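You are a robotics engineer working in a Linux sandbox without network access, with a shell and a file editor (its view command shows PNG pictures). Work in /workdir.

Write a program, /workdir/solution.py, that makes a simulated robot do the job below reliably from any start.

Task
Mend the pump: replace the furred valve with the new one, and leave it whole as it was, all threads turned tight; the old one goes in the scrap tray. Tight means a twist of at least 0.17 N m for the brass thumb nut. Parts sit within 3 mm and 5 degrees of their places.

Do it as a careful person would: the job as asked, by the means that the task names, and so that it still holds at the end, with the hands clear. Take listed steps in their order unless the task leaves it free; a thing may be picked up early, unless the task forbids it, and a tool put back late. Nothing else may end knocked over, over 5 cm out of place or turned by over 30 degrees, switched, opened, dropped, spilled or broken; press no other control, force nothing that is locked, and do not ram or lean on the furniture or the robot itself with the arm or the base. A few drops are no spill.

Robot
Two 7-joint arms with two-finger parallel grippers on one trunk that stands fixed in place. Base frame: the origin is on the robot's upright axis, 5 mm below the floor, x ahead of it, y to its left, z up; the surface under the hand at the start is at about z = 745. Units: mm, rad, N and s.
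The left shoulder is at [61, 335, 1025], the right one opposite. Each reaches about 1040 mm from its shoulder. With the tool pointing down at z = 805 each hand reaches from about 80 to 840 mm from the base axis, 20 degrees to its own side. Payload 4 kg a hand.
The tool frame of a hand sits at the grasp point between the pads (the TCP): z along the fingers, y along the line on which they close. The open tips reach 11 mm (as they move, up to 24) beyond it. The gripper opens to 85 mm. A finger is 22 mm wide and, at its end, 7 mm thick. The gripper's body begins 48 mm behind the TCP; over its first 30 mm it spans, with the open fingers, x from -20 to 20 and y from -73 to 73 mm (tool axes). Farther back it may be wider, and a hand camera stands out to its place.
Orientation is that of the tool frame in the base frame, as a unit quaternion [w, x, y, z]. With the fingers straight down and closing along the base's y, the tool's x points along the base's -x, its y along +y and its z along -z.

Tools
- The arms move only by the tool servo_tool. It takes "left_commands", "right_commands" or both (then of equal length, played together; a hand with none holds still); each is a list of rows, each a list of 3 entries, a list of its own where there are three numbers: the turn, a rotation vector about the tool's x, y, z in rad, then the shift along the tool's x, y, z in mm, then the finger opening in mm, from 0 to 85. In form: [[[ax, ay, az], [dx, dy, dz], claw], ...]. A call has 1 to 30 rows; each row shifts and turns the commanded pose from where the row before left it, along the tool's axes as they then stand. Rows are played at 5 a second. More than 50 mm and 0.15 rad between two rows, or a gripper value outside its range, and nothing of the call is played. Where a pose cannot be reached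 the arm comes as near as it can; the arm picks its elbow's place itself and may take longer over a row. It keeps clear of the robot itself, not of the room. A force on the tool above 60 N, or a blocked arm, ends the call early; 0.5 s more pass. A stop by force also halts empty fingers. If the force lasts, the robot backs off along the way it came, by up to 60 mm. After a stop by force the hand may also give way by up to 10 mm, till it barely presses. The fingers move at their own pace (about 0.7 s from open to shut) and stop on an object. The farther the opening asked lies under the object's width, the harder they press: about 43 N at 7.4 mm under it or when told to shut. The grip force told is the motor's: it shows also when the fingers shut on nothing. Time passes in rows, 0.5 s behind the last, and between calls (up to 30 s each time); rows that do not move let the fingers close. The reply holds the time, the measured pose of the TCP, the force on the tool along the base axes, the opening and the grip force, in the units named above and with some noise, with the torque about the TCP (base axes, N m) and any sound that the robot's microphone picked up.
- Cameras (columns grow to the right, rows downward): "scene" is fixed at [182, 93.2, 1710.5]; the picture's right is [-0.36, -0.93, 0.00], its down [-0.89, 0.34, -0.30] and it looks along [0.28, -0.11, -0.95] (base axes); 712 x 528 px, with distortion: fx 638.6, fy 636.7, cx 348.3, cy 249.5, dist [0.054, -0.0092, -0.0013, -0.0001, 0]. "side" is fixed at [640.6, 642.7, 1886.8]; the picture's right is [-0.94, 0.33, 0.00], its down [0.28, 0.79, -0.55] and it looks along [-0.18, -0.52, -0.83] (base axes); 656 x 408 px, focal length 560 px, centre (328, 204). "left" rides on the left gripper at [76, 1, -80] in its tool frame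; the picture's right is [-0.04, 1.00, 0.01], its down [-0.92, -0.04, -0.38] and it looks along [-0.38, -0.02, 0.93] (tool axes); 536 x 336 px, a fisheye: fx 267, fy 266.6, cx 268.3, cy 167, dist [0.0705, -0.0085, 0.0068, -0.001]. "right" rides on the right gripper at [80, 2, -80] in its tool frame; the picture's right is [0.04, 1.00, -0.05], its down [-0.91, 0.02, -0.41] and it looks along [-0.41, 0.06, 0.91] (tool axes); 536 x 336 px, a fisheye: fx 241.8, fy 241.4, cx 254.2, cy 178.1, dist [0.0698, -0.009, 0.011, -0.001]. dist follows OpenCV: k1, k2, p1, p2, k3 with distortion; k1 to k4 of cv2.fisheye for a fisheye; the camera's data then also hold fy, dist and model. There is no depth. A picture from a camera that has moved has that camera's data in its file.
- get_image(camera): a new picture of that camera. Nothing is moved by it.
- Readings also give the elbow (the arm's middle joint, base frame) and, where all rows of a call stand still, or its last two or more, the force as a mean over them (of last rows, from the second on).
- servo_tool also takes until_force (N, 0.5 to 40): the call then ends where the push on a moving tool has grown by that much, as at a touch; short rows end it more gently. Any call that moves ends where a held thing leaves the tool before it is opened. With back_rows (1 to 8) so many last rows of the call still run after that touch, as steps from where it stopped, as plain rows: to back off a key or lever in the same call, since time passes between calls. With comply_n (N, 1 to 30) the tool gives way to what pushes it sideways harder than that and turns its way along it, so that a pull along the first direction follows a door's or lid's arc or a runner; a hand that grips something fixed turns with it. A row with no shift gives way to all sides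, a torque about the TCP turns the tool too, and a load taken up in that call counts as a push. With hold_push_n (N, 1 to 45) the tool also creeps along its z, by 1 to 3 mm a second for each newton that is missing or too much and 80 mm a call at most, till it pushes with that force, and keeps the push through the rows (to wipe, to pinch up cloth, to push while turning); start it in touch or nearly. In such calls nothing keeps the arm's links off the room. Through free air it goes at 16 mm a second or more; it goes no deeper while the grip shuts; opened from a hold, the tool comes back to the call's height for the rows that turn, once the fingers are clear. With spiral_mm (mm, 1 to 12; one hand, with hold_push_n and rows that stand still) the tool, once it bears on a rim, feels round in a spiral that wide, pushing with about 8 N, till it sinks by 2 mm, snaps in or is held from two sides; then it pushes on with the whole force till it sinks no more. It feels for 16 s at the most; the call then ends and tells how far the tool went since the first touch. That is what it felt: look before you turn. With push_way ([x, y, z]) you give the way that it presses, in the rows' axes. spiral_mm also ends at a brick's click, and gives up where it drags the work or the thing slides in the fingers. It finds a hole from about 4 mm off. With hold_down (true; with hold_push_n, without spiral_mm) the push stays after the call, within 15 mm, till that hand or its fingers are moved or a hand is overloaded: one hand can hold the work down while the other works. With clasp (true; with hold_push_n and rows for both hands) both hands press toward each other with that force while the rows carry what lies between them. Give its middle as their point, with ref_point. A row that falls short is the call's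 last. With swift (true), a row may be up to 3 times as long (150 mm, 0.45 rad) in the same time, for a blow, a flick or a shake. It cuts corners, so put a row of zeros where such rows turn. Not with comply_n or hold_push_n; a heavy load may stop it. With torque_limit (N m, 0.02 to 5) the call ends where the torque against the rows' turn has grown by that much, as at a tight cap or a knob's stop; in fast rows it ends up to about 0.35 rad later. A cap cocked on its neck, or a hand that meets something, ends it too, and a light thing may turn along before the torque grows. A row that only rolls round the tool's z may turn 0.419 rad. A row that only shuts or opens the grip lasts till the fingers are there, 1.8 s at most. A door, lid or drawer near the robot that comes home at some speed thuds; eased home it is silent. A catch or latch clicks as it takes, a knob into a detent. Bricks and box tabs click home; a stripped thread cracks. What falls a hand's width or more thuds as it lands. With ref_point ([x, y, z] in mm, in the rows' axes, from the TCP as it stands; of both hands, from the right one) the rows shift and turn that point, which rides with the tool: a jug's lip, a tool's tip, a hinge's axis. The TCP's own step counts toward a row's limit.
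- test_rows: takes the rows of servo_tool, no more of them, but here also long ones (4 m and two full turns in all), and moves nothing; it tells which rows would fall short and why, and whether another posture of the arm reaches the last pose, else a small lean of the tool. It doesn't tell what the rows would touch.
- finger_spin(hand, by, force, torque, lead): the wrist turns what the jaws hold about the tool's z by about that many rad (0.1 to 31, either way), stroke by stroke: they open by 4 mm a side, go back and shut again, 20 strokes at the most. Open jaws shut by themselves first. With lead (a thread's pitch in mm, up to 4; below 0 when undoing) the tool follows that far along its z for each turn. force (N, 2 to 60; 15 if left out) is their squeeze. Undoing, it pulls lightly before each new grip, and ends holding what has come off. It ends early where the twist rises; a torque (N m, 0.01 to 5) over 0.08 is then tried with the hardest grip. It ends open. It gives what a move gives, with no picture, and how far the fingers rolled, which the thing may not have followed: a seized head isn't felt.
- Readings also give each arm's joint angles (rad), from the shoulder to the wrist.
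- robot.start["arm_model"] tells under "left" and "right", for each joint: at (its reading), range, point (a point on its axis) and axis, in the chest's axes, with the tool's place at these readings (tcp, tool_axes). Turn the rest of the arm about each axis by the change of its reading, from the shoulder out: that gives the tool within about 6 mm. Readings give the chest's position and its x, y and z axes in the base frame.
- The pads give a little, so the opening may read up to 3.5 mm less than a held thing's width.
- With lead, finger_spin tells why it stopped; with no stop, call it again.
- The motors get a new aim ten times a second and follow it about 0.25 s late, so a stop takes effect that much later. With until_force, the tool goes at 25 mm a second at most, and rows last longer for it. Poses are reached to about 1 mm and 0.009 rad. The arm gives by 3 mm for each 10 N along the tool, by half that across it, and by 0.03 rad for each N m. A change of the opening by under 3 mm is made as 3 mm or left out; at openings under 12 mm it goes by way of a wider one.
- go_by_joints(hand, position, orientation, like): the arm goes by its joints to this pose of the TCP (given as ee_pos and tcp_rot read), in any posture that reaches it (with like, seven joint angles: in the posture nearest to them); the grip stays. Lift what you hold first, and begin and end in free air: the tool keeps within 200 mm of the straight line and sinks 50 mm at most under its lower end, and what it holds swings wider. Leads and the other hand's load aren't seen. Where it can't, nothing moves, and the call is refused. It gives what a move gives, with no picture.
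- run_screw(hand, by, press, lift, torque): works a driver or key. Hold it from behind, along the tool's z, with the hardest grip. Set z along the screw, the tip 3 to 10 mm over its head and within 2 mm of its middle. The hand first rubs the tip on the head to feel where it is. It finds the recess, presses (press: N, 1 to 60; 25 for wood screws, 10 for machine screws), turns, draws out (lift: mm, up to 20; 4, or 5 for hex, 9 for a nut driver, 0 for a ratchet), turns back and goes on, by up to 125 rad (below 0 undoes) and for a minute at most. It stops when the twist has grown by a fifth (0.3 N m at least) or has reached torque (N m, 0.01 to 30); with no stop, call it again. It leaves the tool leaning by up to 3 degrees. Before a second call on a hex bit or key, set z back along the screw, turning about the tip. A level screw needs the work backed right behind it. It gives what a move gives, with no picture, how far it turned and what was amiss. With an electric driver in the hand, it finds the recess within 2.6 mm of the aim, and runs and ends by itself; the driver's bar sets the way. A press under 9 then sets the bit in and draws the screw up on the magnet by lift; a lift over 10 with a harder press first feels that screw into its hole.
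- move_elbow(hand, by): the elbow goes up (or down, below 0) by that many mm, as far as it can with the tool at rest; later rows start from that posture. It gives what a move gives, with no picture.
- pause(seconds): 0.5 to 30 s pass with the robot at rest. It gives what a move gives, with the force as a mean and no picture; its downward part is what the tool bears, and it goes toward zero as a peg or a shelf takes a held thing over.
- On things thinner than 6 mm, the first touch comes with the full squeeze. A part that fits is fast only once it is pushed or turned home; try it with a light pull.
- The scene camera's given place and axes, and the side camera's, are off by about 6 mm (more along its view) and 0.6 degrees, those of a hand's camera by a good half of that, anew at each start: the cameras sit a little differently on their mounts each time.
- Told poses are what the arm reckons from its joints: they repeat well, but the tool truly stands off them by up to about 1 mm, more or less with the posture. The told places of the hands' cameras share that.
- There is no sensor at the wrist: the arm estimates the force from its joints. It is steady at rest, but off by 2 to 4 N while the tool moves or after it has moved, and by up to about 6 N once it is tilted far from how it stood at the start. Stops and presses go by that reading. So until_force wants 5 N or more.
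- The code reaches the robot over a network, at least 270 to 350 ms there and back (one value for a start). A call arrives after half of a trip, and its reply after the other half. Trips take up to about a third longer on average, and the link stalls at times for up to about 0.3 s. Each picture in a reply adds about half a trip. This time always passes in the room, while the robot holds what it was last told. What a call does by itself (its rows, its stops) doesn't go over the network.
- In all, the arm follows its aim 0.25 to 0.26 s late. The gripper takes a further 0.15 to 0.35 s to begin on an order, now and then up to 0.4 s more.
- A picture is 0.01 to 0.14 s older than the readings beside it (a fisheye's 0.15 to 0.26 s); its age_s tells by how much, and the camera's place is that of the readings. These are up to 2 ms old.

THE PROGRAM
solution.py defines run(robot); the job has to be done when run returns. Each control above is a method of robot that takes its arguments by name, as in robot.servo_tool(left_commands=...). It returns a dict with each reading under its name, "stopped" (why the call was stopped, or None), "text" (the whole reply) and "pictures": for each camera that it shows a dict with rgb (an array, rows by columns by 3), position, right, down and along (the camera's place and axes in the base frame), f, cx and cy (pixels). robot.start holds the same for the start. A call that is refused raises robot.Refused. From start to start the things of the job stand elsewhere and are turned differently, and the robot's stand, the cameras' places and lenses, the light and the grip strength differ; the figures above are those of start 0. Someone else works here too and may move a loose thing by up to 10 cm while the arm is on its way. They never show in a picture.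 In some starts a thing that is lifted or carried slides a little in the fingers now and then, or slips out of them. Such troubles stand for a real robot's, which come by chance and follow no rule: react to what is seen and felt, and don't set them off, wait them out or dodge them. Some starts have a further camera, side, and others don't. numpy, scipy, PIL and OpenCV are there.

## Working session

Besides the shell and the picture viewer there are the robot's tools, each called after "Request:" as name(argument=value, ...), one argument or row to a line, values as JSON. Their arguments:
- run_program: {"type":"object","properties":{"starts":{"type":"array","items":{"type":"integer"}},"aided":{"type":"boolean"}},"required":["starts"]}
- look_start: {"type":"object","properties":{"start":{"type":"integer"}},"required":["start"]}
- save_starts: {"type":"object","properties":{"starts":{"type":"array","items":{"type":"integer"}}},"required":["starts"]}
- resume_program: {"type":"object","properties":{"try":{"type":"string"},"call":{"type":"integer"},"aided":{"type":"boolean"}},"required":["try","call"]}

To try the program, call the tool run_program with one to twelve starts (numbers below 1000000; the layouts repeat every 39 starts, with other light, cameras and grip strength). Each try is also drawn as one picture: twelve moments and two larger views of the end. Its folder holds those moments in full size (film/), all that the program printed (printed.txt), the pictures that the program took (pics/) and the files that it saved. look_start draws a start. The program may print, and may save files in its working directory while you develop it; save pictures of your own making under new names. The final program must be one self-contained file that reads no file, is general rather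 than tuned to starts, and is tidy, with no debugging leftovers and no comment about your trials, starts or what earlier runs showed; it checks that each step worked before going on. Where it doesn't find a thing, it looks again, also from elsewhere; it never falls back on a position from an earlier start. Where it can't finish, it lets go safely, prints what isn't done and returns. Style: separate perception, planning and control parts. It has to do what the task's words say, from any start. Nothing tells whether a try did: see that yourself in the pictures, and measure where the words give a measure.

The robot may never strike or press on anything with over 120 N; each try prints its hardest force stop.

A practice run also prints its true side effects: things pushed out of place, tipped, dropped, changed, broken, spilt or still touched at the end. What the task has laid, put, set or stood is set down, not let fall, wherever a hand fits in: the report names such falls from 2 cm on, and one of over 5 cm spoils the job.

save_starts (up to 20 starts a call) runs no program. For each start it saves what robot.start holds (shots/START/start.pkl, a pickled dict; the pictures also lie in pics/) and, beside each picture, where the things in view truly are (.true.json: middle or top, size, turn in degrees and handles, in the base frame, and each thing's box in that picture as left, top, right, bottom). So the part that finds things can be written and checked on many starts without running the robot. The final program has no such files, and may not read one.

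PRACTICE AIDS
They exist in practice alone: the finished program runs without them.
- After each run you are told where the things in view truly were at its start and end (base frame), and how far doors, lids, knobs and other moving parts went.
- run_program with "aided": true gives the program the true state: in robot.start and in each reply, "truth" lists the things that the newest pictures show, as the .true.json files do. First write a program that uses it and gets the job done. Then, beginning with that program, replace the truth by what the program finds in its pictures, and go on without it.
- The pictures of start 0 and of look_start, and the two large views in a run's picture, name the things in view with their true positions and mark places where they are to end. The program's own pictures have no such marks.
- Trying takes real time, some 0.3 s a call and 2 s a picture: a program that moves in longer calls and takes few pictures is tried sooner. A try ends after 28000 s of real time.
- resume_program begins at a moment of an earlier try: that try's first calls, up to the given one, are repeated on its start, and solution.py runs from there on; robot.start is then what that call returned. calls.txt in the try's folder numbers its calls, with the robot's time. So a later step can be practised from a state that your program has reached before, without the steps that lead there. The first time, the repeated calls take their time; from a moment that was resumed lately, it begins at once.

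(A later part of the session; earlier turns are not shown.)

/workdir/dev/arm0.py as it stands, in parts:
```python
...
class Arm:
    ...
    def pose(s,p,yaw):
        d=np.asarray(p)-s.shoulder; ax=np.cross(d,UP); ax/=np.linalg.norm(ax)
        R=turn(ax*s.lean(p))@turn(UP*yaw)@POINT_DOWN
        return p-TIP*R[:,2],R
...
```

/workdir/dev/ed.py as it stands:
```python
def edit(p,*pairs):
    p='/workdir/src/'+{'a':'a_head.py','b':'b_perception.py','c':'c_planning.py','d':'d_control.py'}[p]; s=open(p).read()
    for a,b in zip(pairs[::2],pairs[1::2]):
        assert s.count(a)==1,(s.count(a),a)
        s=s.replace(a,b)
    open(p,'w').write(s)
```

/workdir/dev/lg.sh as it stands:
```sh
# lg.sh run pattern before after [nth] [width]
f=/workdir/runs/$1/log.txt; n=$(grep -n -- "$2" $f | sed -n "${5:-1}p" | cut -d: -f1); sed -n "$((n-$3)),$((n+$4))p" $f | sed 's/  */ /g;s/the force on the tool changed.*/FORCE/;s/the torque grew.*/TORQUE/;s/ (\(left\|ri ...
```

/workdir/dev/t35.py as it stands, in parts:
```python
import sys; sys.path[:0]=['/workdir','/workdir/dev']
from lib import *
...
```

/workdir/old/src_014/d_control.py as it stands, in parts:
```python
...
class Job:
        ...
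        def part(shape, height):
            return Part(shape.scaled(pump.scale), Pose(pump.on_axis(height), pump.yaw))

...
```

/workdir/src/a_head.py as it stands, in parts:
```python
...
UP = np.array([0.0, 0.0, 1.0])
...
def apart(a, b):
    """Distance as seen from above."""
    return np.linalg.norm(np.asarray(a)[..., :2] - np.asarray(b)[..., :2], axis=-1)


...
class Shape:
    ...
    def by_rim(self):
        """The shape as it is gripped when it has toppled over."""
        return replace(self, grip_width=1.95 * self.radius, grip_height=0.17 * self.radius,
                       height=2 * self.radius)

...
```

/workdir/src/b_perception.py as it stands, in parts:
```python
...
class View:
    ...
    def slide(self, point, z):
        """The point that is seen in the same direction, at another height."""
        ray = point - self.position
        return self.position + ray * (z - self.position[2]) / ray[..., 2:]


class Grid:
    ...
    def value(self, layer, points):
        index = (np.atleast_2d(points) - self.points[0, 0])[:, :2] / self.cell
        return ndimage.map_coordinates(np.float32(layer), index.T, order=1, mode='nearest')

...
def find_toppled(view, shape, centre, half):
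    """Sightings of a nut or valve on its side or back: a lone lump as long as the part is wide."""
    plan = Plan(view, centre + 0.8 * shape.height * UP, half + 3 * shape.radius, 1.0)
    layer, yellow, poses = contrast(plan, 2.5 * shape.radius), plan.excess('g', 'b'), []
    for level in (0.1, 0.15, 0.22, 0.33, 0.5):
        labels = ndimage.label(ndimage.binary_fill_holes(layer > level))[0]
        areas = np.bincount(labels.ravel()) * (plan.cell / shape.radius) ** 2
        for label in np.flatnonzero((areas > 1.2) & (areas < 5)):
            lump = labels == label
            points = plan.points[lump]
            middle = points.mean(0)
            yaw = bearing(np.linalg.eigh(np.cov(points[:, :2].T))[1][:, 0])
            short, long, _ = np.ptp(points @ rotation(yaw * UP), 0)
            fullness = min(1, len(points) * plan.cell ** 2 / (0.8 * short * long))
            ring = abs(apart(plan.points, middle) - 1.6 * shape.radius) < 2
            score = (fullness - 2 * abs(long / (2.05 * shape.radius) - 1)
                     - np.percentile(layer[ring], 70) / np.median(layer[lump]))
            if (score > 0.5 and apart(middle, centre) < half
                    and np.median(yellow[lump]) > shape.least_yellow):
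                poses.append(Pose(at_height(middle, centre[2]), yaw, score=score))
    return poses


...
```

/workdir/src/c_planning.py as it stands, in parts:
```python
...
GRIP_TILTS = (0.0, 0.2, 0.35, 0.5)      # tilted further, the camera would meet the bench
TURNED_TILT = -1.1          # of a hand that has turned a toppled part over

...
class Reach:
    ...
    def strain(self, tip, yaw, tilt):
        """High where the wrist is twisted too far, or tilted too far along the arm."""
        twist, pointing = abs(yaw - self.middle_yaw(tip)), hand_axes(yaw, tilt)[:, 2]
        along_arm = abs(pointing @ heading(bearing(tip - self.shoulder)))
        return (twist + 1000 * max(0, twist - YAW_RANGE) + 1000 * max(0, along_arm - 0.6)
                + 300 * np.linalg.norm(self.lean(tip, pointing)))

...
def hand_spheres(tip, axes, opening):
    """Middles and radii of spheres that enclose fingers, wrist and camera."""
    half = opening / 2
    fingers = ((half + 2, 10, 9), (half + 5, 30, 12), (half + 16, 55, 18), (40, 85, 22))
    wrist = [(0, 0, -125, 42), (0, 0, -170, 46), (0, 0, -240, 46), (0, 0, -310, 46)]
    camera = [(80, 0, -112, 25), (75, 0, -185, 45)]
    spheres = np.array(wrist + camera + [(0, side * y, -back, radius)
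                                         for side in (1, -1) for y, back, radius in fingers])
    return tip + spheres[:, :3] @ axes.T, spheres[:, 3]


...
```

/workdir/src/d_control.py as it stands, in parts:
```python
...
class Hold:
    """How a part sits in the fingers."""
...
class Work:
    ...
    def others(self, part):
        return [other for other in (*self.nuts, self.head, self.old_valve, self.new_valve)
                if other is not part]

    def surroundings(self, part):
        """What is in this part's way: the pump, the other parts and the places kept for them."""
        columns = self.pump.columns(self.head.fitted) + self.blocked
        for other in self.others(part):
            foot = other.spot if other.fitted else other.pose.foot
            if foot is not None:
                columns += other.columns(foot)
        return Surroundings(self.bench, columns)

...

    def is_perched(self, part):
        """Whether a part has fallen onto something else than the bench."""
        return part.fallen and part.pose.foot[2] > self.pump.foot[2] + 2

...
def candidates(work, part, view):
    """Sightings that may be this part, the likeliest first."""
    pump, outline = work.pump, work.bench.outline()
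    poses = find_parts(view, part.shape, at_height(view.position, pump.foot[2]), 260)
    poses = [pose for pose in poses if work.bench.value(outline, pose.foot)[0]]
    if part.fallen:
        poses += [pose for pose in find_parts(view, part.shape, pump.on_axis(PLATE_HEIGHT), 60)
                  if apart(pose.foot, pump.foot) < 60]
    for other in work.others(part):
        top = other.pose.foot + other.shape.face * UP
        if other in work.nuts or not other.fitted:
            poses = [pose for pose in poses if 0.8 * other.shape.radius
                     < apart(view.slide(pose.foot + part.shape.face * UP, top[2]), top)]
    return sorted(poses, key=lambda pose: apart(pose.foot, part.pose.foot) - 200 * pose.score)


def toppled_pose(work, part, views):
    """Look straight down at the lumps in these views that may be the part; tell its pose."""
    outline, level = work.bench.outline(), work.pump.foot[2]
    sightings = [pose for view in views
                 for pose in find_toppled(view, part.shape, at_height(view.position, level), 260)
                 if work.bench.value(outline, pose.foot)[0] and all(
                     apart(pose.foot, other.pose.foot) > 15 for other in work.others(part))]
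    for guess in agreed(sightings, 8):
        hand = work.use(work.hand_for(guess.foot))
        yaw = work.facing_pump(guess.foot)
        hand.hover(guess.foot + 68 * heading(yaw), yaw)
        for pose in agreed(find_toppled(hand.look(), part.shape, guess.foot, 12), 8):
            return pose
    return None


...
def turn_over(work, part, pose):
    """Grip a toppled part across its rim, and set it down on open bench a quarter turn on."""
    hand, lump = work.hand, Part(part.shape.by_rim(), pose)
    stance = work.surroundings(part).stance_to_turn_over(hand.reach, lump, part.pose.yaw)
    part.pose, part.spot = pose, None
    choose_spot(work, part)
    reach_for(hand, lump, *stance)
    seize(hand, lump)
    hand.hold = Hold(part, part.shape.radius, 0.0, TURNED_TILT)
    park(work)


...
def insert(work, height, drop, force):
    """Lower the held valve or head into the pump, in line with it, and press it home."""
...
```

Request:
run_program(
  starts=[141,16,17,20,27,23,6,31],
  aided=true,
)

```text
start 141: the program ran to its end; ended at 297 s after 125 calls; force stops 0; side effects: none; picture: runs/023_start141/film.png
truly, at the start (base frame, mm): valve middle [390.0, 17.0, 750.0], turned -105.0 degrees; pump head middle [472.0, -4.0, 852.0], turned -99.0 degrees; brass thumb nut middle [510.0, -10.0, 852.0], turned 80.0 degrees; brass thumb nut middle [439.0, 40.0, 851.0], turned -99.0 degrees; brass thumb nut middle [427.0, -36.0, 851.0], turned -99.0 degrees; pump scrap top [593.0, 2.0, 742.0], turned 150.0 degrees; spacer tube middle [312.0, -261.0, 786.0], turned -73.0 degrees; spacer tube middle [327.0, -309.0, 786.0], turned -73.0 degrees; spacer tube middle [341.0, -356.0, 786.0], turned -73.0 degrees; red plug middle [779.0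, 297.0, 744.0], turned -99.0 degrees; scrap tray middle [593.0, 2.0, 750.0], turned 150.0 degrees; spacer holder middle [327.0, -309.0, 751.0], turned -73.0 degrees; white plug middle [789.0, 366.0, 744.0], turned -99.0 degrees; vent dome middle [551.0, -377.0, 759.0], turned -20.0 degrees
truly, at the end (base frame, mm): valve middle [394.0, 12.0, 750.0], turned -109.0 degrees; pump head middle [472.0, -4.0, 852.0], turned -99.0 degrees; brass thumb nut middle [319.0, -152.0, 745.0], turned 82.0 degrees; brass thumb nut middle [439.0, 40.0, 851.0], turned -99.0 degrees; brass thumb nut middle [427.0, -36.0, 851.0], turned -99.0 degrees; pump scrap top [593.0, 2.0, 742.0], turned 150.0 degrees; vent base middle [379.0, -568.0, 786.0], turned -54.0 degrees; spacer tube middle [341.0, -356.0, 786.0], turned -73.0 degrees; sealing washer middle [257.0, -501.0, 742.0], turned -144.0 degrees; fly screen middle [493.0, -806.0, 772.0], turned -138.0 degrees; thumb nut middle [223.0, -546.0, 745.0], turned -93.0 degrees; vent dome middle [551.0, -377.0, 759.0], turned -20.0 degrees; sealing washer middle [287.0, -400.0, 742.0], turned -64.0 degrees; leaflet middle [749.0, -624.0, 871.0], turned -99.0 degrees; spacer tube middle [327.0, -309.0, 786.0], turned -73.0 degrees; fan wheel middle [311.0, -810.0, 747.0], turned -99.0 degrees
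topple failed the fingers missed the thumb nut
RESULT True [([319.0, -152.0, 745.0], 0)]
topple failed stopped in row 1 (right hand): the held thing left the tool; the commanded pose is now the measured one
Setback: stopped in row 3 (right hand): the held thing left the tool; the commanded pose is now the measured one.
RESULT True [([394.0, 12.0, 750.0], 0)]
real 275 s, clock 297, calls 125

start 16: the program ran to its end; ended at 468 s after 196 calls; force stops 0; side effects: none; picture: runs/023_start16/film.png
truly, at the start (base frame, mm): valve middle [553.0, -67.0, 743.0], turned 74.0 degrees; pump head middle [584.0, 73.0, 848.0], turned -40.0 degrees; brass thumb nut middle [610.0, 104.0, 848.0], turned 85.0 degrees; brass thumb nut middle [529.0, 68.0, 847.0], turned 156.0 degrees; brass thumb nut middle [589.0, 17.0, 847.0], turned -40.0 degrees; pump scrap top [707.0, -32.0, 735.0], turned -31.0 degrees; scrap tray middle [707.0, -32.0, 743.0], turned -31.0 degrees; spacer tube middle [777.0, -170.0, 781.0], turned -23.0 degrees
truly, at the end (base frame, mm): valve middle [548.0, -88.0, 743.0], turned -172.0 degrees; pump head middle [584.0, 73.0, 848.0], turned -40.0 degrees; brass thumb nut middle [680.0, 162.0, 738.0], turned -148.0 degrees; brass thumb nut middle [529.0, 68.0, 847.0], turned 156.0 degrees; brass thumb nut middle [589.0, 17.0, 847.0], turned -40.0 degrees; pump scrap top [707.0, -32.0, 735.0], turned -31.0 degrees; white plug middle [431.0, 537.0, 737.0], turned -40.0 degrees; red plug middle [485.0, 492.0, 737.0], turned -40.0 degrees
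 turned thumb nut [([742.0, 110.0, 743.0], 90)]
 turned thumb nut [([680.0, 162.0, 738.0], 0)]
Setback: the thumb nut had toppled over.
RESULT True [([680.0, 162.0, 738.0], 0)]
topple failed the new valve slipped out of the fingers
RESULT True [([548.0, -88.0, 743.0], 0)]
real 411 s, clock 468, calls 196

start 17: the program ran to its end; ended at 1045 s after 434 calls; force stops 0; side effects: pump plate is still touched; picture: runs/023_start17/film.png
truly, at the start (base frame, mm): valve middle [494.0, 126.0, 757.0], turned 166.0 degrees; pump head middle [579.0, 2.0, 857.0], turned -76.0 degrees; brass thumb nut middle [616.0, 11.0, 856.0], turned 178.0 degrees; brass thumb nut middle [534.0, 30.0, 856.0], turned -76.0 degrees; brass thumb nut middle [551.0, -43.0, 856.0], turned -76.0 degrees; pump scrap top [572.0, -159.0, 750.0], turned 146.0 degrees; spacer tube middle [603.0, -304.0, 796.0], turned -76.0 degrees; scrap tray middle [572.0, -159.0, 758.0], turned 146.0 degrees; spacer tube middle [615.0, -354.0, 796.0], turned -76.0 degrees; sealing washer middle [533.0, -338.0, 750.0], turned -55.0 degrees
truly, at the end (base frame, mm): valve middle [424.0, -579.0, 1057.0], turned -121.0 degrees; pump head middle [579.0, 2.0, 857.0], turned -76.0 degrees; brass thumb nut middle [474.0, -95.0, 758.0], turned -80.0 degrees; brass thumb nut middle [534.0, 30.0, 856.0], turned -76.0 degrees; brass thumb nut middle [551.0, -43.0, 856.0], turned -76.0 degrees; pump scrap top [572.0, -159.0, 750.0], turned 146.0 degrees; sealing washer middle [529.0, -538.0, 750.0], turned -66.0 degrees; thumb nut middle [611.0, -552.0, 753.0], turned -96.0 degrees; spacer tube middle [627.0, -405.0, 796.0], turned -76.0 degrees; sealing washer middle [524.0, -390.0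, 750.0], turned -77.0 degrees; spacer tube middle [615.0, -354.0, 796.0], turned -76.0 degrees; sealing washer middle [533.0, -338.0, 750.0], turned -55.0 degrees; spacer tube middle [603.0, -304.0, 796.0], turned -76.0 degrees; spacer holder middle [615.0, -354.0, 759.0], turned -76.0 degrees; white plug middle [732.0, 466.0, 752.0], turned -76.0 degrees
topple failed the left arm falls short of its aim
RESULT True [([534.0, 30.0, 856.0], 0)]
 turned new valve [([408.0, 146.0, 772.0], 90)]
Setback: the new valve is not to be seen.
Setback: the new valve is not to be seen.
Setback: the new valve is not to be seen.
Setback: nothing was felt under the hand.
Setback: nothing was felt under the hand.
Setback: nothing was felt under the hand.
RESULT False [([407.0, 145.0, 953.0], 61)]
real 806 s, clock 1045, calls 434

start 20: the program ran to its end; ended at 440 s after 178 calls; force stops 0; side effects: none; picture: runs/023_start20/film.png
truly, at the start (base frame, mm): valve middle [628.0, 159.0, 746.0], turned 141.0 degrees; pump head middle [673.0, 1.0, 851.0], turned -57.0 degrees; brass thumb nut middle [706.0, 23.0, 850.0], turned -143.0 degrees; brass thumb nut middle [618.0, 11.0, 849.0], turned -57.0 degrees; brass thumb nut middle [661.0, -54.0, 851.0], turned 110.0 degrees; pump scrap top [706.0, -160.0, 738.0], turned 97.0 degrees
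truly, at the end (base frame, mm): valve middle [631.0, 141.0, 746.0], turned 139.0 degrees; pump head middle [673.0, 1.0, 851.0], turned -57.0 degrees; brass thumb nut middle [716.0, 201.0, 746.0], turned -2.0 degrees; brass thumb nut middle [618.0, 11.0, 849.0], turned -57.0 degrees; brass thumb nut middle [661.0, -54.0, 851.0], turned 110.0 degrees; pump scrap top [706.0, -160.0, 738.0], turned 97.0 degrees; white plug middle [658.0, 489.0, 740.0], turned -57.0 degrees; red plug middle [697.0, 430.0, 740.0], turned -57.0 degrees
 turned thumb nut [([716.0, 201.0, 746.0], 90)]
RESULT True [([618.0, 11.0, 849.0], 0)]
topple failed the left arm falls short of its aim
Setback: the left arm falls short of its aim.
RESULT True [([631.0, 141.0, 746.0], 0)]
real 374 s, clock 440, calls 178

start 27: the program ran to its end; ended at 1260 s after 553 calls; force stops 0; side effects: none; picture: runs/023_start27/film.png
truly, at the start (base frame, mm): valve middle [430.0, 111.0, 751.0], turned 162.0 degrees; pump head middle [494.0, -54.0, 852.0], turned -76.0 degrees; brass thumb nut middle [531.0, -44.0, 850.0], turned -76.0 degrees; brass thumb nut middle [447.0, -27.0, 852.0], turned -179.0 degrees; brass thumb nut middle [466.0, -99.0, 851.0], turned -61.0 degrees; pump scrap top [610.0, -57.0, 743.0], turned 178.0 degrees; spacer tube middle [504.0, -306.0, 788.0], turned -74.0 degrees; spacer tube middle [518.0, -354.0, 788.0], turned -74.0 degrees; spacer tube middle [532.0, -402.0, 788.0], turned -74.0 degrees; spacer holder middle [518.0, -354.0, 752.0], turned -74.0 degrees; sealing washer middle [457.0, -412.0, 744.0], turned -121.0 degrees; vent dome middle [687.0, -383.0, 760.0], turned 0.0 degrees; sealing washer middle [430.0, -519.0, 744.0], turned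 -63.0 degrees; sealing washer middle [499.0, -550.0, 744.0], turned -103.0 degrees; scrap tray middle [610.0, -57.0, 751.0], turned 178.0 degrees; red plug middle [658.0, 344.0, 746.0], turned -76.0 degrees
truly, at the end (base frame, mm): 
 turned thumb nut [([622.0, 69.0, 751.0], 90)]
 turned thumb nut []
Setback: the thumb nut had toppled over.
RESULT True []
 turned new valve []
Setback: the new valve is not to be seen.
Setback: the new valve is not to be seen.
Setback: the new valve is not to be seen.
Setback: the new valve is not to be seen.
Setback: the new valve is not to be seen.
Setback: the new valve is not to be seen.
RESULT False []
real 1128 s, clock 1260, calls 553

start 23: the program ran to its end; ended at 887 s after 379 calls; force stops 0; side effects: none; picture: runs/023_start23/film.png
truly, at the start (base frame, mm): valve middle [389.0, -12.0, 755.0], turned -95.0 degrees; pump head middle [506.0, -22.0, 858.0], turned -57.0 degrees; brass thumb nut middle [539.0, 0.0, 856.0], turned -57.0 degrees; brass thumb nut middle [452.0, -11.0, 856.0], turned -57.0 degrees; brass thumb nut middle [494.0, -75.0, 858.0], turned -15.0 degrees; pump scrap top [594.0, 97.0, 747.0], turned -92.0 degrees; scrap tray middle [594.0, 97.0, 755.0], turned -92.0 degrees; spacer tube middle [638.0, -335.0, 788.0], turned -35.0 degrees
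truly, at the end (base frame, mm): valve middle [392.0, -13.0, 755.0], turned -107.0 degrees; pump head middle [506.0, -22.0, 858.0], turned -57.0 degrees; brass thumb nut middle [650.0, 31.0, 755.0], turned -48.0 degrees; brass thumb nut middle [452.0, -11.0, 856.0], turned -57.0 degrees; brass thumb nut middle [494.0, -75.0, 858.0], turned -15.0 degrees; pump scrap top [596.0, 99.0, 747.0], turned -90.0 degrees; white plug middle [494.0, 467.0, 749.0], turned -57.0 degrees; red plug middle [533.0, 408.0, 749.0], turned -57.0 degrees; sealing washer middle [641.0, -520.0, 747.0], turned -38.0 degrees; sealing washer middle [600.0, -409.0, 747.0], turned -24.0 degrees; sealing washer middle [664.0, -470.0, 747.0], turned -72.0 degrees; spacer tube middle [638.0, -335.0, 788.0], turned -35.0 degrees; spacer tube middle [676.0, -362.0, 788.0], turned -35.0 degrees; spacer tube middle [714.0, -388.0, 788.0], turned -35.0 degrees
topple failed the thumb nut slipped out of the fingers
Setback: the fingers missed the thumb nut.
Setback: the fingers missed the thumb nut.
RESULT True [([452.0, -11.0, 856.0], 0)]
topple failed stopped in row 1 (right hand): the held thing left the tool; the commanded pose is now the measured one
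RESULT True [([392.0, -13.0, 755.0], 0)]
real 727 s, clock 887, calls 379

start 6: the program ran to its end; ended at 516 s after 219 calls; force stops 0; side effects: none; picture: runs/023_start6/film.png
truly, at the start (base frame, mm): valve middle [428.0, 21.0, 750.0], turned -141.0 degrees; pump head middle [495.0, -59.0, 852.0], turned -99.0 degrees; brass thumb nut middle [533.0, -65.0, 851.0], turned -99.0 degrees; brass thumb nut middle [463.0, -15.0, 851.0], turned -99.0 degrees; brass thumb nut middle [451.0, -90.0, 851.0], turned -99.0 degrees; pump scrap top [584.0, -171.0, 743.0], turned 131.0 degrees; spacer tube middle [373.0, -404.0, 786.0], turned -96.0 degrees; spacer tube middle [368.0, -453.0, 786.0], turned -96.0 degrees; sealing washer middle [275.0, -352.0, 743.0], turned -125.0 degrees; scrap tray middle [584.0, -171.0, 751.0], turned 131.0 degrees; spacer tube middle [362.0, -501.0, 786.0], turned -96.0 degrees
truly, at the end (base frame, mm): valve middle [423.0, 24.0, 750.0], turned -135.0 degrees; pump head middle [495.0, -59.0, 852.0], turned -99.0 degrees; brass thumb nut middle [497.0, 84.0, 746.0], turned -51.0 degrees; brass thumb nut middle [463.0, -15.0, 851.0], turned -99.0 degrees; brass thumb nut middle [451.0, -90.0, 851.0], turned -99.0 degrees; pump scrap top [584.0, -171.0, 743.0], turned 131.0 degrees; spacer tube middle [362.0, -501.0, 786.0], turned -96.0 degrees; spacer tube middle [368.0, -453.0, 786.0], turned -96.0 degrees; vent base middle [465.0, -626.0, 787.0], turned -137.0 degrees; spacer tube middle [373.0, -404.0, 786.0], turned -96.0 degrees; thumb nut middle [309.0, -626.0, 746.0], turned -66.0 degrees; sealing washer middle [312.0, -549.0, 743.0], turned -70.0 degrees; spacer holder middle [368.0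, -453.0, 751.0], turned -96.0 degrees; vent dome middle [557.0, -429.0, 758.0], turned -55.0 degrees; sealing washer middle [310.0, -435.0, 743.0], turned -57.0 degrees; fly screen middle [424.0, -823.0, 772.0], turned -92.0 degrees
 turned thumb nut [([561.0, 60.0, 751.0], 90)]
 turned thumb nut [([497.0, 84.0, 746.0], 180)]
Setback: the thumb nut had toppled over.
RESULT True [([497.0, 84.0, 746.0], 180)]
topple failed stopped in row 1 (right hand): the held thing left the tool; the commanded pose is now the measured one
RESULT True [([423.0, 24.0, 750.0], 0)]
real 488 s, clock 515, calls 219

start 31: the program ran to its end; ended at 553 s after 244 calls; force stops 0; side effects: none; picture: runs/023_start31/film.png
truly, at the start (base frame, mm): valve middle [457.0, 195.0, 743.0], turned 70.0 degrees; pump head middle [431.0, 27.0, 842.0], turned -86.0 degrees; brass thumb nut middle [468.0, 30.0, 841.0], turned -169.0 degrees; brass thumb nut middle [390.0, 61.0, 841.0], turned -86.0 degrees; brass thumb nut middle [396.0, -12.0, 841.0], turned -86.0 degrees; pump scrap top [425.0, -143.0, 736.0], turned -85.0 degrees; spacer tube middle [404.0, -253.0, 778.0], turned -91.0 degrees; spacer tube middle [404.0, -300.0, 778.0], turned -91.0 degrees; scrap tray middle [425.0, -143.0, 744.0], turned -85.0 degrees; spacer tube middle [403.0, -347.0, 778.0], turned -91.0 degrees; spacer holder middle [404.0, -300.0, 744.0], turned -91.0 degrees; vent dome middle [551.0, -279.0, 751.0], turned -87.0 degrees; red plug middle [660.0, 391.0, 739.0], turned -86.0 degrees; sealing washer middle [288.0, -328.0, 736.0], turned -48.0 degrees; white plug middle [655.0, 461.0, 739.0], turned -86.0 degrees; sealing washer middle [329.0, -370.0, 736.0], turned -121.0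 degrees
truly, at the end (base frame, mm): valve middle [508.0, -61.0, 743.0], turned -13.0 degrees; pump head middle [431.0, 27.0, 842.0], turned -86.0 degrees; brass thumb nut middle [546.0, -43.0, 739.0], turned -179.0 degrees; brass thumb nut middle [390.0, 61.0, 841.0], turned -85.0 degrees; brass thumb nut middle [396.0, -12.0, 841.0], turned -86.0 degrees; pump scrap top [425.0, -144.0, 736.0], turned -85.0 degrees; thumb nut middle [382.0, -567.0, 740.0], turned -114.0 degrees; vent base middle [523.0, -519.0, 781.0], turned -122.0 degrees; sealing washer middle [312.0, -489.0, 736.0], turned -72.0 degrees; spacer tube middle [403.0, -347.0, 778.0], turned -91.0 degrees; fan wheel middle [461.0, -794.0, 743.0], turned -86.0 degrees; spacer tube middle [404.0, -300.0, 778.0], turned -91.0 degrees; sealing washer middle [329.0, -370.0, 736.0], turned -121.0 degrees; white plug middle [655.0, 461.0, 739.0], turned -86.0 degrees; fly screen middle [628.0, -794.0, 768.0], turned -63.0 degrees; spacer holder middle [404.0, -300.0, 744.0], turned -91.0 degrees
 turned thumb nut [([554.0, -116.0, 744.0], 90)]
Setback: stopped in row 12 (left hand): the arm was blocked (forearm on something outside); the commanded pose is now the measured one.
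RESULT True [([541.0, -40.0, 739.0], 0)]
topple failed stopped in row 18 (left hand): the held thing left the tool; the commanded pose is now the measured one
Setback: the new valve slipped out of the fingers.
RESULT True [([508.0, -61.0, 743.0], 0)]
real 514 s, clock 553, calls 244
```

```bash
cd /workdir && sh dev/lg.sh 023_start141 "! seize" 12 0 1 170; echo;  sh dev/lg.sh 023_start141 "! seize" 9 0 2 170; echo; sh dev/lg.sh 023_start16 "slipped" 12 0 1 170; echo; grep -B4 -m1 "falls short" runs/023_start17/log.txt | cut -c1-250;  grep -B4 -m1 "falls short" runs/023_start20/log.txt | cut -c1-250; echo; sh dev/lg.sh 023_start23 "slipped" 14 0 1 170; echo; grep -B4 -m1 "blocked" runs/023_start31/log.txt | cut -c1-250; sh dev/lg.sh 023_start17 "nothing was" 24 0 1 170
```

```text
 87 231.1 . r 15 [ 319. -167.1 904.4] y54 l0.3 F [-0.8 0.6 -0.9] T -0.16 w 84.7 g 0.2
 88 231.1 PIC 22 choose_spot []
 88 231.1 > reach_for thumb nut -4.75 0.50
 89 235.3 . r 13 [ 352.4 -116.3 793.2] y88 l28.6 F [-1.3 0.1 1.7] T -0.13 w 37.7 g 0.0
 89 235.3 > seize thumb nut
 90 236.5 . r 2 [ 352.7 -104.8 771.3] y88 l28.5 F [-0.8 -1.7 1.7] T -0.12 w 37.7 g 0.0
 90 236.5 > approach [353.1 -90.3 745. ]
 91 238.7 . r 7 [353.9 -89.7 744.8] y88 l28.5 F [-1.7 -1.7 1.7] T -0.14 w 37.7 g 0.1
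 91 238.7 < approach False
 92 240.3 . r 1 [353.8 -89.9 745. ] y88 l28.5 F [-1.7 -1.7 1.8] T -0.14 w 0.0 g 34.7
 93 242.0 . r 1 [353.8 -89.9 745. ] y88 l28.5 F [-1.7 -1.6 1.7] T -0.14 w 38.1 g 0.1
 94 243.6 . r 4 [ 352.3 -116.4 793. ] y88 l28.5 F [-0.9 -0.8 -0.4] T -0.3 w 38.1 g 0.0
 94 243.6 ! seize Trouble('the fingers missed the thumb nut')

 111 270.1 PIC 29 choose_spot []
 111 270.1 > reach_for new valve -0.96 0.50
 112 273.7 . r 11 [375.2 38. 795.7] y-55 l28.7 F [-0.2 0.4 1.3] T 0.03 w 67.3 g 0.2
 112 273.7 > seize new valve
 113 274.7 . r 1 [374.8 38.8 798.1] y-55 l28.5 F [-1. 0.9 0.4] T 0.04 w 67.3 g 0.0
 113 274.7 > approach [390.6 16.4 747.6]
 114 277.9 . r 12 [390.2 16.9 746.9] y-55 l28.5 F [ 0.3 -0.5 1. ] T 0.22 w 67.3 g 0.1
 114 277.9 < approach False
 115 280.2 . r 1 [388.7 21. 758.2] y-55 l28.3 F [-2.8 0.8 4.7] T 0.13 w 0.0 g 33.2 stopped in row 1: the held thing left the tool; the commanded pose is now the measured 
 115 280.2 ! seize Trouble('stopped in row 1: the held thing left the tool; the commanded pose is now the measured one')

 181 437.8 > reach_for new valve 0.47 0.50
 182 441.5 . l 11 [529.5 -78.3 788.4] y27 l28.7 F [-0.9 0. 0. ] T 0.06 w 68.4 g 0.0
 182 441.5 > seize new valve
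 183 442.6 . l 1 [528.3 -79.3 792. ] y27 l28.6 F [-0.9 0.1 -0.8] T -0.02 w 68.4 g 0.1
 183 442.6 > approach [553.3 -66.5 740.8]
 184 445.8 . l 12 [553.4 -66.3 740.5] y27 l28.6 F [-0.2 -1.6 0.3] T 0.22 w 68.4 g 0.0
 184 445.8 < approach False
 185 448.0 . l 1 [553. -66.8 741.1] y27 l28.7 F [-0.4 -0.9 2.8] T 0.26 w 51.6 g 35.5
 186 449.6 . l 4 [529. -78.5 789.3] y27 l28.6 F [ 0.6 -0.5 -1.9] T 0.03 w 51.6 g 35.7
 186 449.6 > park
 186 449.6 > set_down [456.4 8. 730.8]
 187 453.2 . l 30 [527.4 -75.4 888.3] y32 l25.9 F [-0.3 -0.8 0.3] T -0.09 w 0.8 g 1.1 heard: thud stopped in row 6: the held thing left the tool; the commanded pose is no
 187 453.2 ! set_down Trouble('the new valve slipped out of the fingers')

  90  250.7   > park
  90  250.7    > set_down [474.2 -95.9 745.6]
  91  255.6        . l 25 [499.  -57.5 897. ] y-180 l46.7 F [ 2.1  0.7 -0.1] T -0.01 w 23.3 g 40.0 q [ 1.7  0.8  0.9  1.9  0.5  0.3 -1.5] left hand out of reach, approached as far as the arm can: row 17 (row 17: the arm would meet the robot's body;
  92  256.9        . l 2 [499.  -57.6 896.8] y-180 l46.7 F [ 2.2  0.6 -0.2] T 0.0 w 23.3 g 40.0 q [ 1.7  0.8  0.9  1.9  0.5  0.3 -1.5]
  92  256.9    ! set_down Trouble('the left arm falls short of its aim')
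 164  417.1    < approach False
 165  419.6       . l 1 [629.4 157.7 750.6] y-75 l28.9 F [-1.6 -0.2 11.9] T -0.08 w 0.0 g 31.6 q [-0.3  1.  -0.6  1.5  0.1  0.5 -1.9]
 166  422.0       . l 1 [629.6 158.  750.5] y-75 l28.9 F [ 0.6 -0.5  0.3] T -0.02 w 68.9 g 0.1 q [-0.3  1.  -0.6  1.5  0.1  0.5 -1.9]
 167  423.3       . l 2 [629.6 158.  750.4] y-75 l28.9 F [ 0.6 -0.5  0.3] T -0.01 w 68.9 g 0.1 q [-0.3  1.  -0.6  1.5  0.1  0.5 -1.9]
 167  423.3   ! seize Trouble('the left arm falls short of its aim')

 89 253.1 . r 5 [ 643.1 -102.1 911.6] y152 l0.2 F [-0.2 -0.5 -0.1] T 0.11 w 85.1 g 0.0
 90 253.1 PIC 20 choose_spot []
 90 253.1 > reach_for thumb nut -2.85 0.20
 91 257.3 . r 13 [646. -20.5 801.4] y-163 l10.6 F [-0.9 -0.8 0.7] T -0.08 w 37.8 g 0.1
 91 257.3 > seize thumb nut
 92 258.5 . r 2 [640.7 -21.9 777.8] y-163 l11.4 F [ 0.1 -1.3 1.2] T 0.05 w 37.8 g 0.0
 92 258.5 > approach [635.2 -23.2 747.6]
 93 260.9 . r 7 [635.7 -23.1 747.9] y-163 l11.2 F [-0.2 -1.2 1. ] T 0.11 w 37.8 g 0.1
 93 260.9 < approach False
 94 262.5 . r 1 [635.6 -23.2 747.4] y-163 l11.2 F [-0.1 -1.2 1.1] T 0.08 w 24.3 g 36.6
 95 264.1 . r 4 [646.1 -20.3 802. ] y-163 l10.7 F [-0.5 -1.2 -2.3] T -0.06 w 24.3 g 36.6
 95 264.1 > park
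 95 264.1 > set_down [ 642.7 -101.9 743.4]
 96 266.3 . r 28 [645.6 -22.7 899.8] y-166 l7.0 F [ 0.3 -2. 0.6] T 0.03 w 0.0 g 30.0 heard: thud stopped in row 6: the held thing left the tool; the commanded pose is now
 96 266.3 ! set_down Trouble('the thumb nut slipped out of the fingers')

 206  475.3           . l 2 [539.2 -44.4 758.5] y42 l62.7 F [ 0.7 -3.4  5.4] T -0.57 w 22.4 g 47.9 q [ 0.3  1.6  0.4  0.3 -1.3  2.   2.2] the left forearm leant on something, up to 14 N
 206  475.3       < approach False
 206  475.3       > feel 743.39 5
 206  475.3        > approach [538.4 -43. 732.4] 1.50 5.00 16.00
 207  478.5            . l 15 [541.1 -47.8 749.1] y41 l62.2 F [ 1.5 -1.5  3.7] T -0.49 w 22.4 g 47.8 q [ 0.3  1.7  0.4  0.2 -1.3  2.   2.1] the left forearm leant on something, up to 37 N stops so far: 1 stopped in row 12 (left hand): the arm was blo
 412 981.7 . r 6 [552.1 186.2 909.4] y-84 l2.5 F [-0.1 -0.6 0.4] T 0.06 w 84.7 g 0.1
 413 981.7 PIC 152 choose_spot []
 414 984.0 . r 3 [513.2 124.5 909.8] y-65 l0.4 F [0.4 0.2 1.6] T -0.01 w 84.7 g 0.1
 415 984.0 PIC 153 choose_spot []
 415 984.0 > reach_for new valve 0.01 0.50
 416 988.7 . r 16 [385.8 144.6 804.2] y1 l28.6 F [-1.4 -0.2 -0.4] T 0.12 w 65.9 g 0.0
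 416 988.7 > seize new valve
 417 989.9 . r 1 [385.4 144.6 805.4] y1 l28.6 F [-0.5 0.4 -0.9] T 0.07 w 65.9 g 0.0
 417 989.9 > approach [411.4 144.2 755.9]
 418 993.2 . r 12 [412. 144.5 755.6] y1 l28.6 F [-0.9 -0.5 0.5] T 0.13 w 65.9 g 0.1
 418 993.2 < approach False
 419 995.4 . r 1 [411.6 144.8 755.9] y1 l28.6 F [-0.8 -0.5 0.6] T 0.14 w 52.5 g 39.4
 420 997.0 . r 4 [385. 143.6 804.3] y1 l28.6 F [-0.3 0.4 -1.2] T -0.09 w 52.5 g 39.8
 420 997.0 > park
 420 997.0 > set_down [512.2 124.1 746.1]
 421 1004.1 . r 30 [491.1 127.2 898.4] y-158 l47.8 F [-1.1 -0.9 -1.6] T 0.22 w 52.5 g 39.1
 422 1009.8 . r 10 [512.2 124.7 808.5] y171 l63.1 F [-1.4 -1. -2.5] T 0.39 w 52.5 g 38.8
 422 1009.8 > approach [512.2 124.1 783.5]
 423 1011.7 . r 5 [512.3 125. 783.2] y171 l63.0 F [-1.7 -0.7 -2.8] T 0.28 w 52.5 g 39.4
 423 1011.7 < approach False
 423 1011.7 > feel 772.47 5
 423 1011.7 > approach [512.2 124.1 761.5] 1.50 5.00 16.00
 424 1015.8 . r 15 [512.3 124.3 761.7] y171 l63.0 F [-1.8 -0.6 -3.2] T 0.34 w 52.5 g 39.2
 424 1015.8 < approach False
 424 1015.8 ! feel Trouble('nothing was felt under the hand')
```

View /workdir/runs/023_start27/film.png

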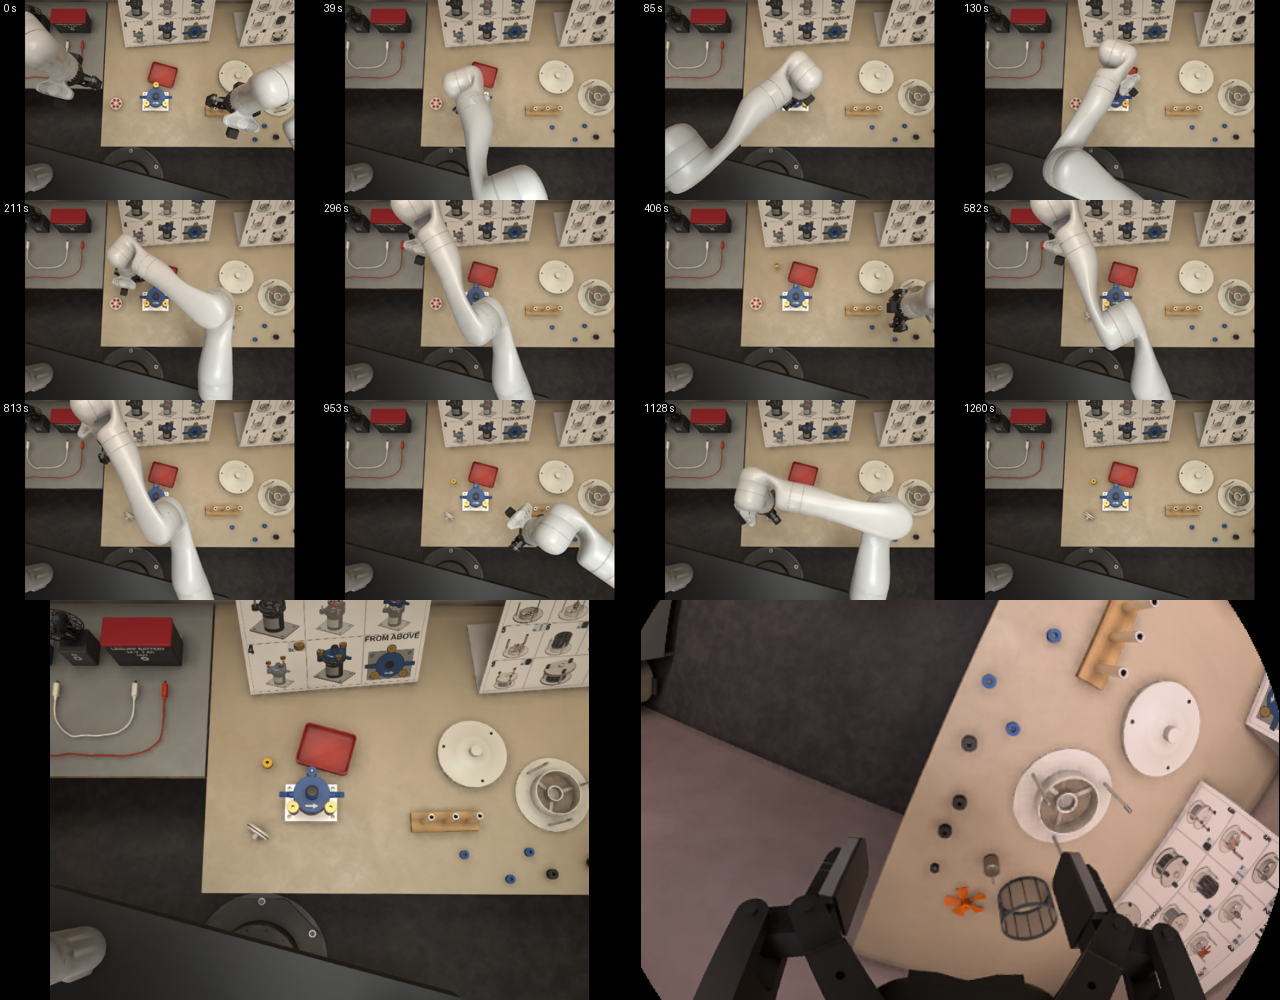

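```bash
cd /workdir && sh dev/lg.sh 023_start27 "had toppled" 22 14 1 170; grep -h "leant" runs/02[23]_*/log.txt | wc -l;  grep -l "leant" runs/0*/log.txt
```

```text
 190 454.7 . r 14 [610.6 91. 794.4] y-66 l27.7 F [-1.7 -3. 0. ] T 0.14 w 36.8 g 0.2
 190 454.7 > seize thumb nut
 191 456.8 . r 2 [615.3 79.5 771.8] y-67 l27.7 F [-0.8 -4. -0.4] T 0.13 w 36.8 g 0.1
 191 456.8 > approach [622.1 67.7 746.5]
 192 459.6 . r 6 [621.9 67.3 745.6] y-67 l28.1 F [-0.1 -0.4 0.8] T 0.03 w 36.8 g 0.0
 192 459.6 < approach False
 193 461.3 . r 1 [621.9 67.6 746.5] y-67 l28.2 F [ 0.1 -2.2 -0.1] T 0.06 w 23.1 g 42.7
 194 463.1 . r 4 [610.8 90.6 794.2] y-66 l27.4 F [ 0. -2.8 -1.3] T 0.05 w 23.1 g 42.8
 194 463.1 > park
 194 463.1 > set_down [545. 66.1 739.2]
 195 469.2 . r 25 [546. 66.1 787.2] y-47 l63.2 F [-2.8 2.2 2.7] T 0.03 w 23.1 g 42.7
 195 469.2 > approach [545. 66.1 762. ]
 196 471.2 . r 5 [544.6 66.6 761.9] y-47 l63.1 F [-3.3 1.6 4.4] T -0.12 w 23.1 g 43.0
 196 471.2 < approach False
 196 471.2 > feel 751.02 5
 196 471.2 > approach [545. 66.1 740. ] 1.50 5.00 16.00
 197 474.7 . r 15 [546. 66.7 749.2] y-47 l62.8 F [-3.2 2.1 4.3] T -0.12 w 23.1 g 42.2 stopped in row 13: FORCE
 197 474.7 < approach True
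 197 474.7 < feel -1.81
 198 476.4 . r 1 [544.9 66.5 749.4] y-47 l62.8 F [-1.2 1.9 5.3] T 0.04 w 33.2 g 0.0
 198 476.4 < set_down True
 199 480.6 . r 16 [546.3 66.6 942.8] y-47 l0.3 F [-2. -1.3 0.6] T 0.0 w 84.7 g 0.2
 200 480.6 ! locate Trouble('the thumb nut had toppled over')
 200 480.6 > locate thumb nut
 201 482.5 . r 2 [545.8 66.7 903. ] y-47 l0.1 F [-0.6 -0.7 0.9] T -0.02 w 84.7 g 0.2
 202 482.5 PIC 64 search []
 202 482.5 > candidates thumb nut View
 202 482.5 < candidates [Pose([547.2 63. 739.2] yaw 0.0 tilt 0.0 s0.59)]
 202 482.5 > measure thumb nut Pose([547.2 63. 739.2] yaw 0.0 tilt 0.0 s0.59)
 203 486.3 . r 10 [587.7 42.3 904.3] y-118 l0.1 F [-2. -1. -0.4] T 0.04 w 84.7 g 0.0
 204 486.3 PIC 65 measure []
 205 488.5 . r 3 [507. 84.1 904. ] y-118 l0.1 F [-2.5 -2.7 1.2] T -0.02 w 84.7 g 0.0
 206 488.5 PIC 66 measure []
 206 488.5 fit thumb nut 2 rays d [ 0.7 -0.5 -0.6] dyaw 0.0 [Pose([547.8 62.4 738.6] yaw 0.0 tilt 0.0 s0.00) 0.08]
 206 488.5 < measure Pose([547.8 62.4 738.6] yaw 0.0 tilt 0.0 s0.00)
 206 488.5 < attempt True
 207 490.4 . r 2 [547. 62.5 943.2] y-118 l0.3 F [-1.5 -0.8 0.4] T 0.13 w 84.7 g 0.0
4
runs/023_start31/log.txt
```

```bash
cd /workdir && cat > /tmp/e.py <<'E'
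import sys; sys.path.insert(0,'/workdir/dev')
from ed import edit
edit('a','''        return replace(self, grip_width=1.95 * self.radius, grip_height=0.17 * self.radius,
                       height=2 * self.radius)''','''        return replace(self, grip_width=1.95 * self.radius, grip_height=0.0, height=2 * self.radius)''')
edit('b','(areas > 1.2)','(areas > 0.8)')
edit('c','''TURNED_TILT = -1.1          # of a hand that has turned a toppled part over''','''TURNED_TILT = -0.7          # of a hand that has turned a toppled part over''',
'''    wrist = [(0, 0, -125, 42), (0, 0, -170, 46), (0, 0, -240, 46), (0, 0, -310, 46)]''','''    wrist = [(0, 0, -125, 42), (0, 0, -170, 46), (0, 0, -240, 60)]''',
'1000 * max(0, along_arm - 0.6)','1000 * max(0, along_arm - 0.5)')
edit('d','''    hand.hold = Hold(part, part.shape.radius, 0.0, TURNED_TILT)''','''    hand.hold = Hold(part, 0.45 * part.shape.height, 0.0, TURNED_TILT)''',
'''and set it down on open bench a quarter turn on."""''','''and roll it over onto open bench."""''',
'''    def is_perched(self, part):''','''    def is_another(self, part, place):
        """Whether what is seen at this place is known to be another part."""
        return any(apart(place, other.pose.foot) < 15 for other in self.lookalikes(part))

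    def is_perched(self, part):''',
'''    def surroundings(self, part):''','''    def lookalikes(self, part):
        return [other for other in self.others(part) if other in self.nuts or not other.fitted]

    def surroundings(self, part):''',
'''    for other in work.others(part):
        top = other.pose.foot + other.shape.face * UP
        if other in work.nuts or not other.fitted:
            poses = [pose for pose in poses if 0.8 * other.shape.radius
                     < apart(view.slide(pose.foot + part.shape.face * UP, top[2]), top)]
''','''    for other in work.lookalikes(part):
        top = other.pose.foot + other.shape.face * UP
        poses = [pose for pose in poses
                 if not work.is_another(part, view.slide(pose.foot + part.shape.face * UP, top[2]))]
''',
'''                 if work.bench.value(outline, pose.foot)[0] and all(
                     apart(pose.foot, other.pose.foot) > 15 for other in work.others(part))]''',
'''                 if work.bench.value(outline, pose.foot)[0] and not work.is_another(part, pose.foot)]''')
E
python3 /tmp/e.py; sed -n '/^def candidates/,/^def measure(/p' src/d_control.py
```

```text
def candidates(work, part, view):
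    """Sightings that may be this part, the likeliest first."""
    pump, outline = work.pump, work.bench.outline()
    poses = find_parts(view, part.shape, at_height(view.position, pump.foot[2]), 260)
    poses = [pose for pose in poses if work.bench.value(outline, pose.foot)[0]]
    if part.fallen:
        poses += [pose for pose in find_parts(view, part.shape, pump.on_axis(PLATE_HEIGHT), 60)
                  if apart(pose.foot, pump.foot) < 60]
    for other in work.lookalikes(part):
        top = other.pose.foot + other.shape.face * UP
        poses = [pose for pose in poses
                 if not work.is_another(part, view.slide(pose.foot + part.shape.face * UP, top[2]))]
    return sorted(poses, key=lambda pose: apart(pose.foot, part.pose.foot) - 200 * pose.score)


def toppled_pose(work, part, views):
    """Look straight down at the lumps in these views that may be the part; tell its pose."""
    outline, level = work.bench.outline(), work.pump.foot[2]
    sightings = [pose for view in views
                 for pose in find_toppled(view, part.shape, at_height(view.position, level), 260)
                 if work.bench.value(outline, pose.foot)[0] and not work.is_another(part, pose.foot)]
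    for guess in agreed(sightings, 8):
        hand = work.use(work.hand_for(guess.foot))
        yaw = work.facing_pump(guess.foot)
        hand.hover(guess.foot + 68 * heading(yaw), yaw)
        for pose in agreed(find_toppled(hand.look(), part.shape, guess.foot, 12), 8):
            return pose
    return None


def locate(work, part):
    """Find a loose part, wherever it has got to, and measure its pose."""
    views, refuted = [], []
    for view in search(work, part.pose.foot):
        views.append(view)
        guesses = [pose for pose in candidates(work, part, view)
                   if sum(apart(pose.foot, place) < 12 for place in refuted) < 2]
        for guess in guesses[:3]:
            pose = measure(work, part.shape, guess)
            if pose and pose.foot[2] > work.pump.foot[2] - 5:
                if len(part.shape.marks) == 1:
                    pose.yaw = part.pose.yaw
                if pose.foot[2] < work.pump.foot[2] + 2.5:
                    pose.foot[2] = work.pump.foot[2]
                part.pose = pose
                return
            refuted.append(guess.foot)
    pose = None if part is work.head else toppled_pose(work, part, views)
    if pose is None:
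        raise Trouble(f'the {part.shape.name} is not to be seen')
    turn_over(work, part, pose)
    raise Trouble(f'the {part.shape.name} had toppled over')


def measure(work, shape, guess, yaw=None):
```

```bash
cd /workdir && for s in 20 17 23; do grep -n "< measure.* 8[0-9][0-9]\.[0-9 ]*\]" runs/023_start$s/log.txt | head -1 | cut -d: -f1 | while read n; do sed -n "$((n-9)),${n}p" runs/023_start$s/log.txt | grep -v " \. [lr] " | cut -c1-220; done; done; grep -c "> measure " runs/023_start{16,27,6,31}/log.txt
```

```text
runs/023_start16/log.txt:8
runs/023_start27/log.txt:17
runs/023_start6/log.txt:13
runs/023_start31/log.txt:22
```

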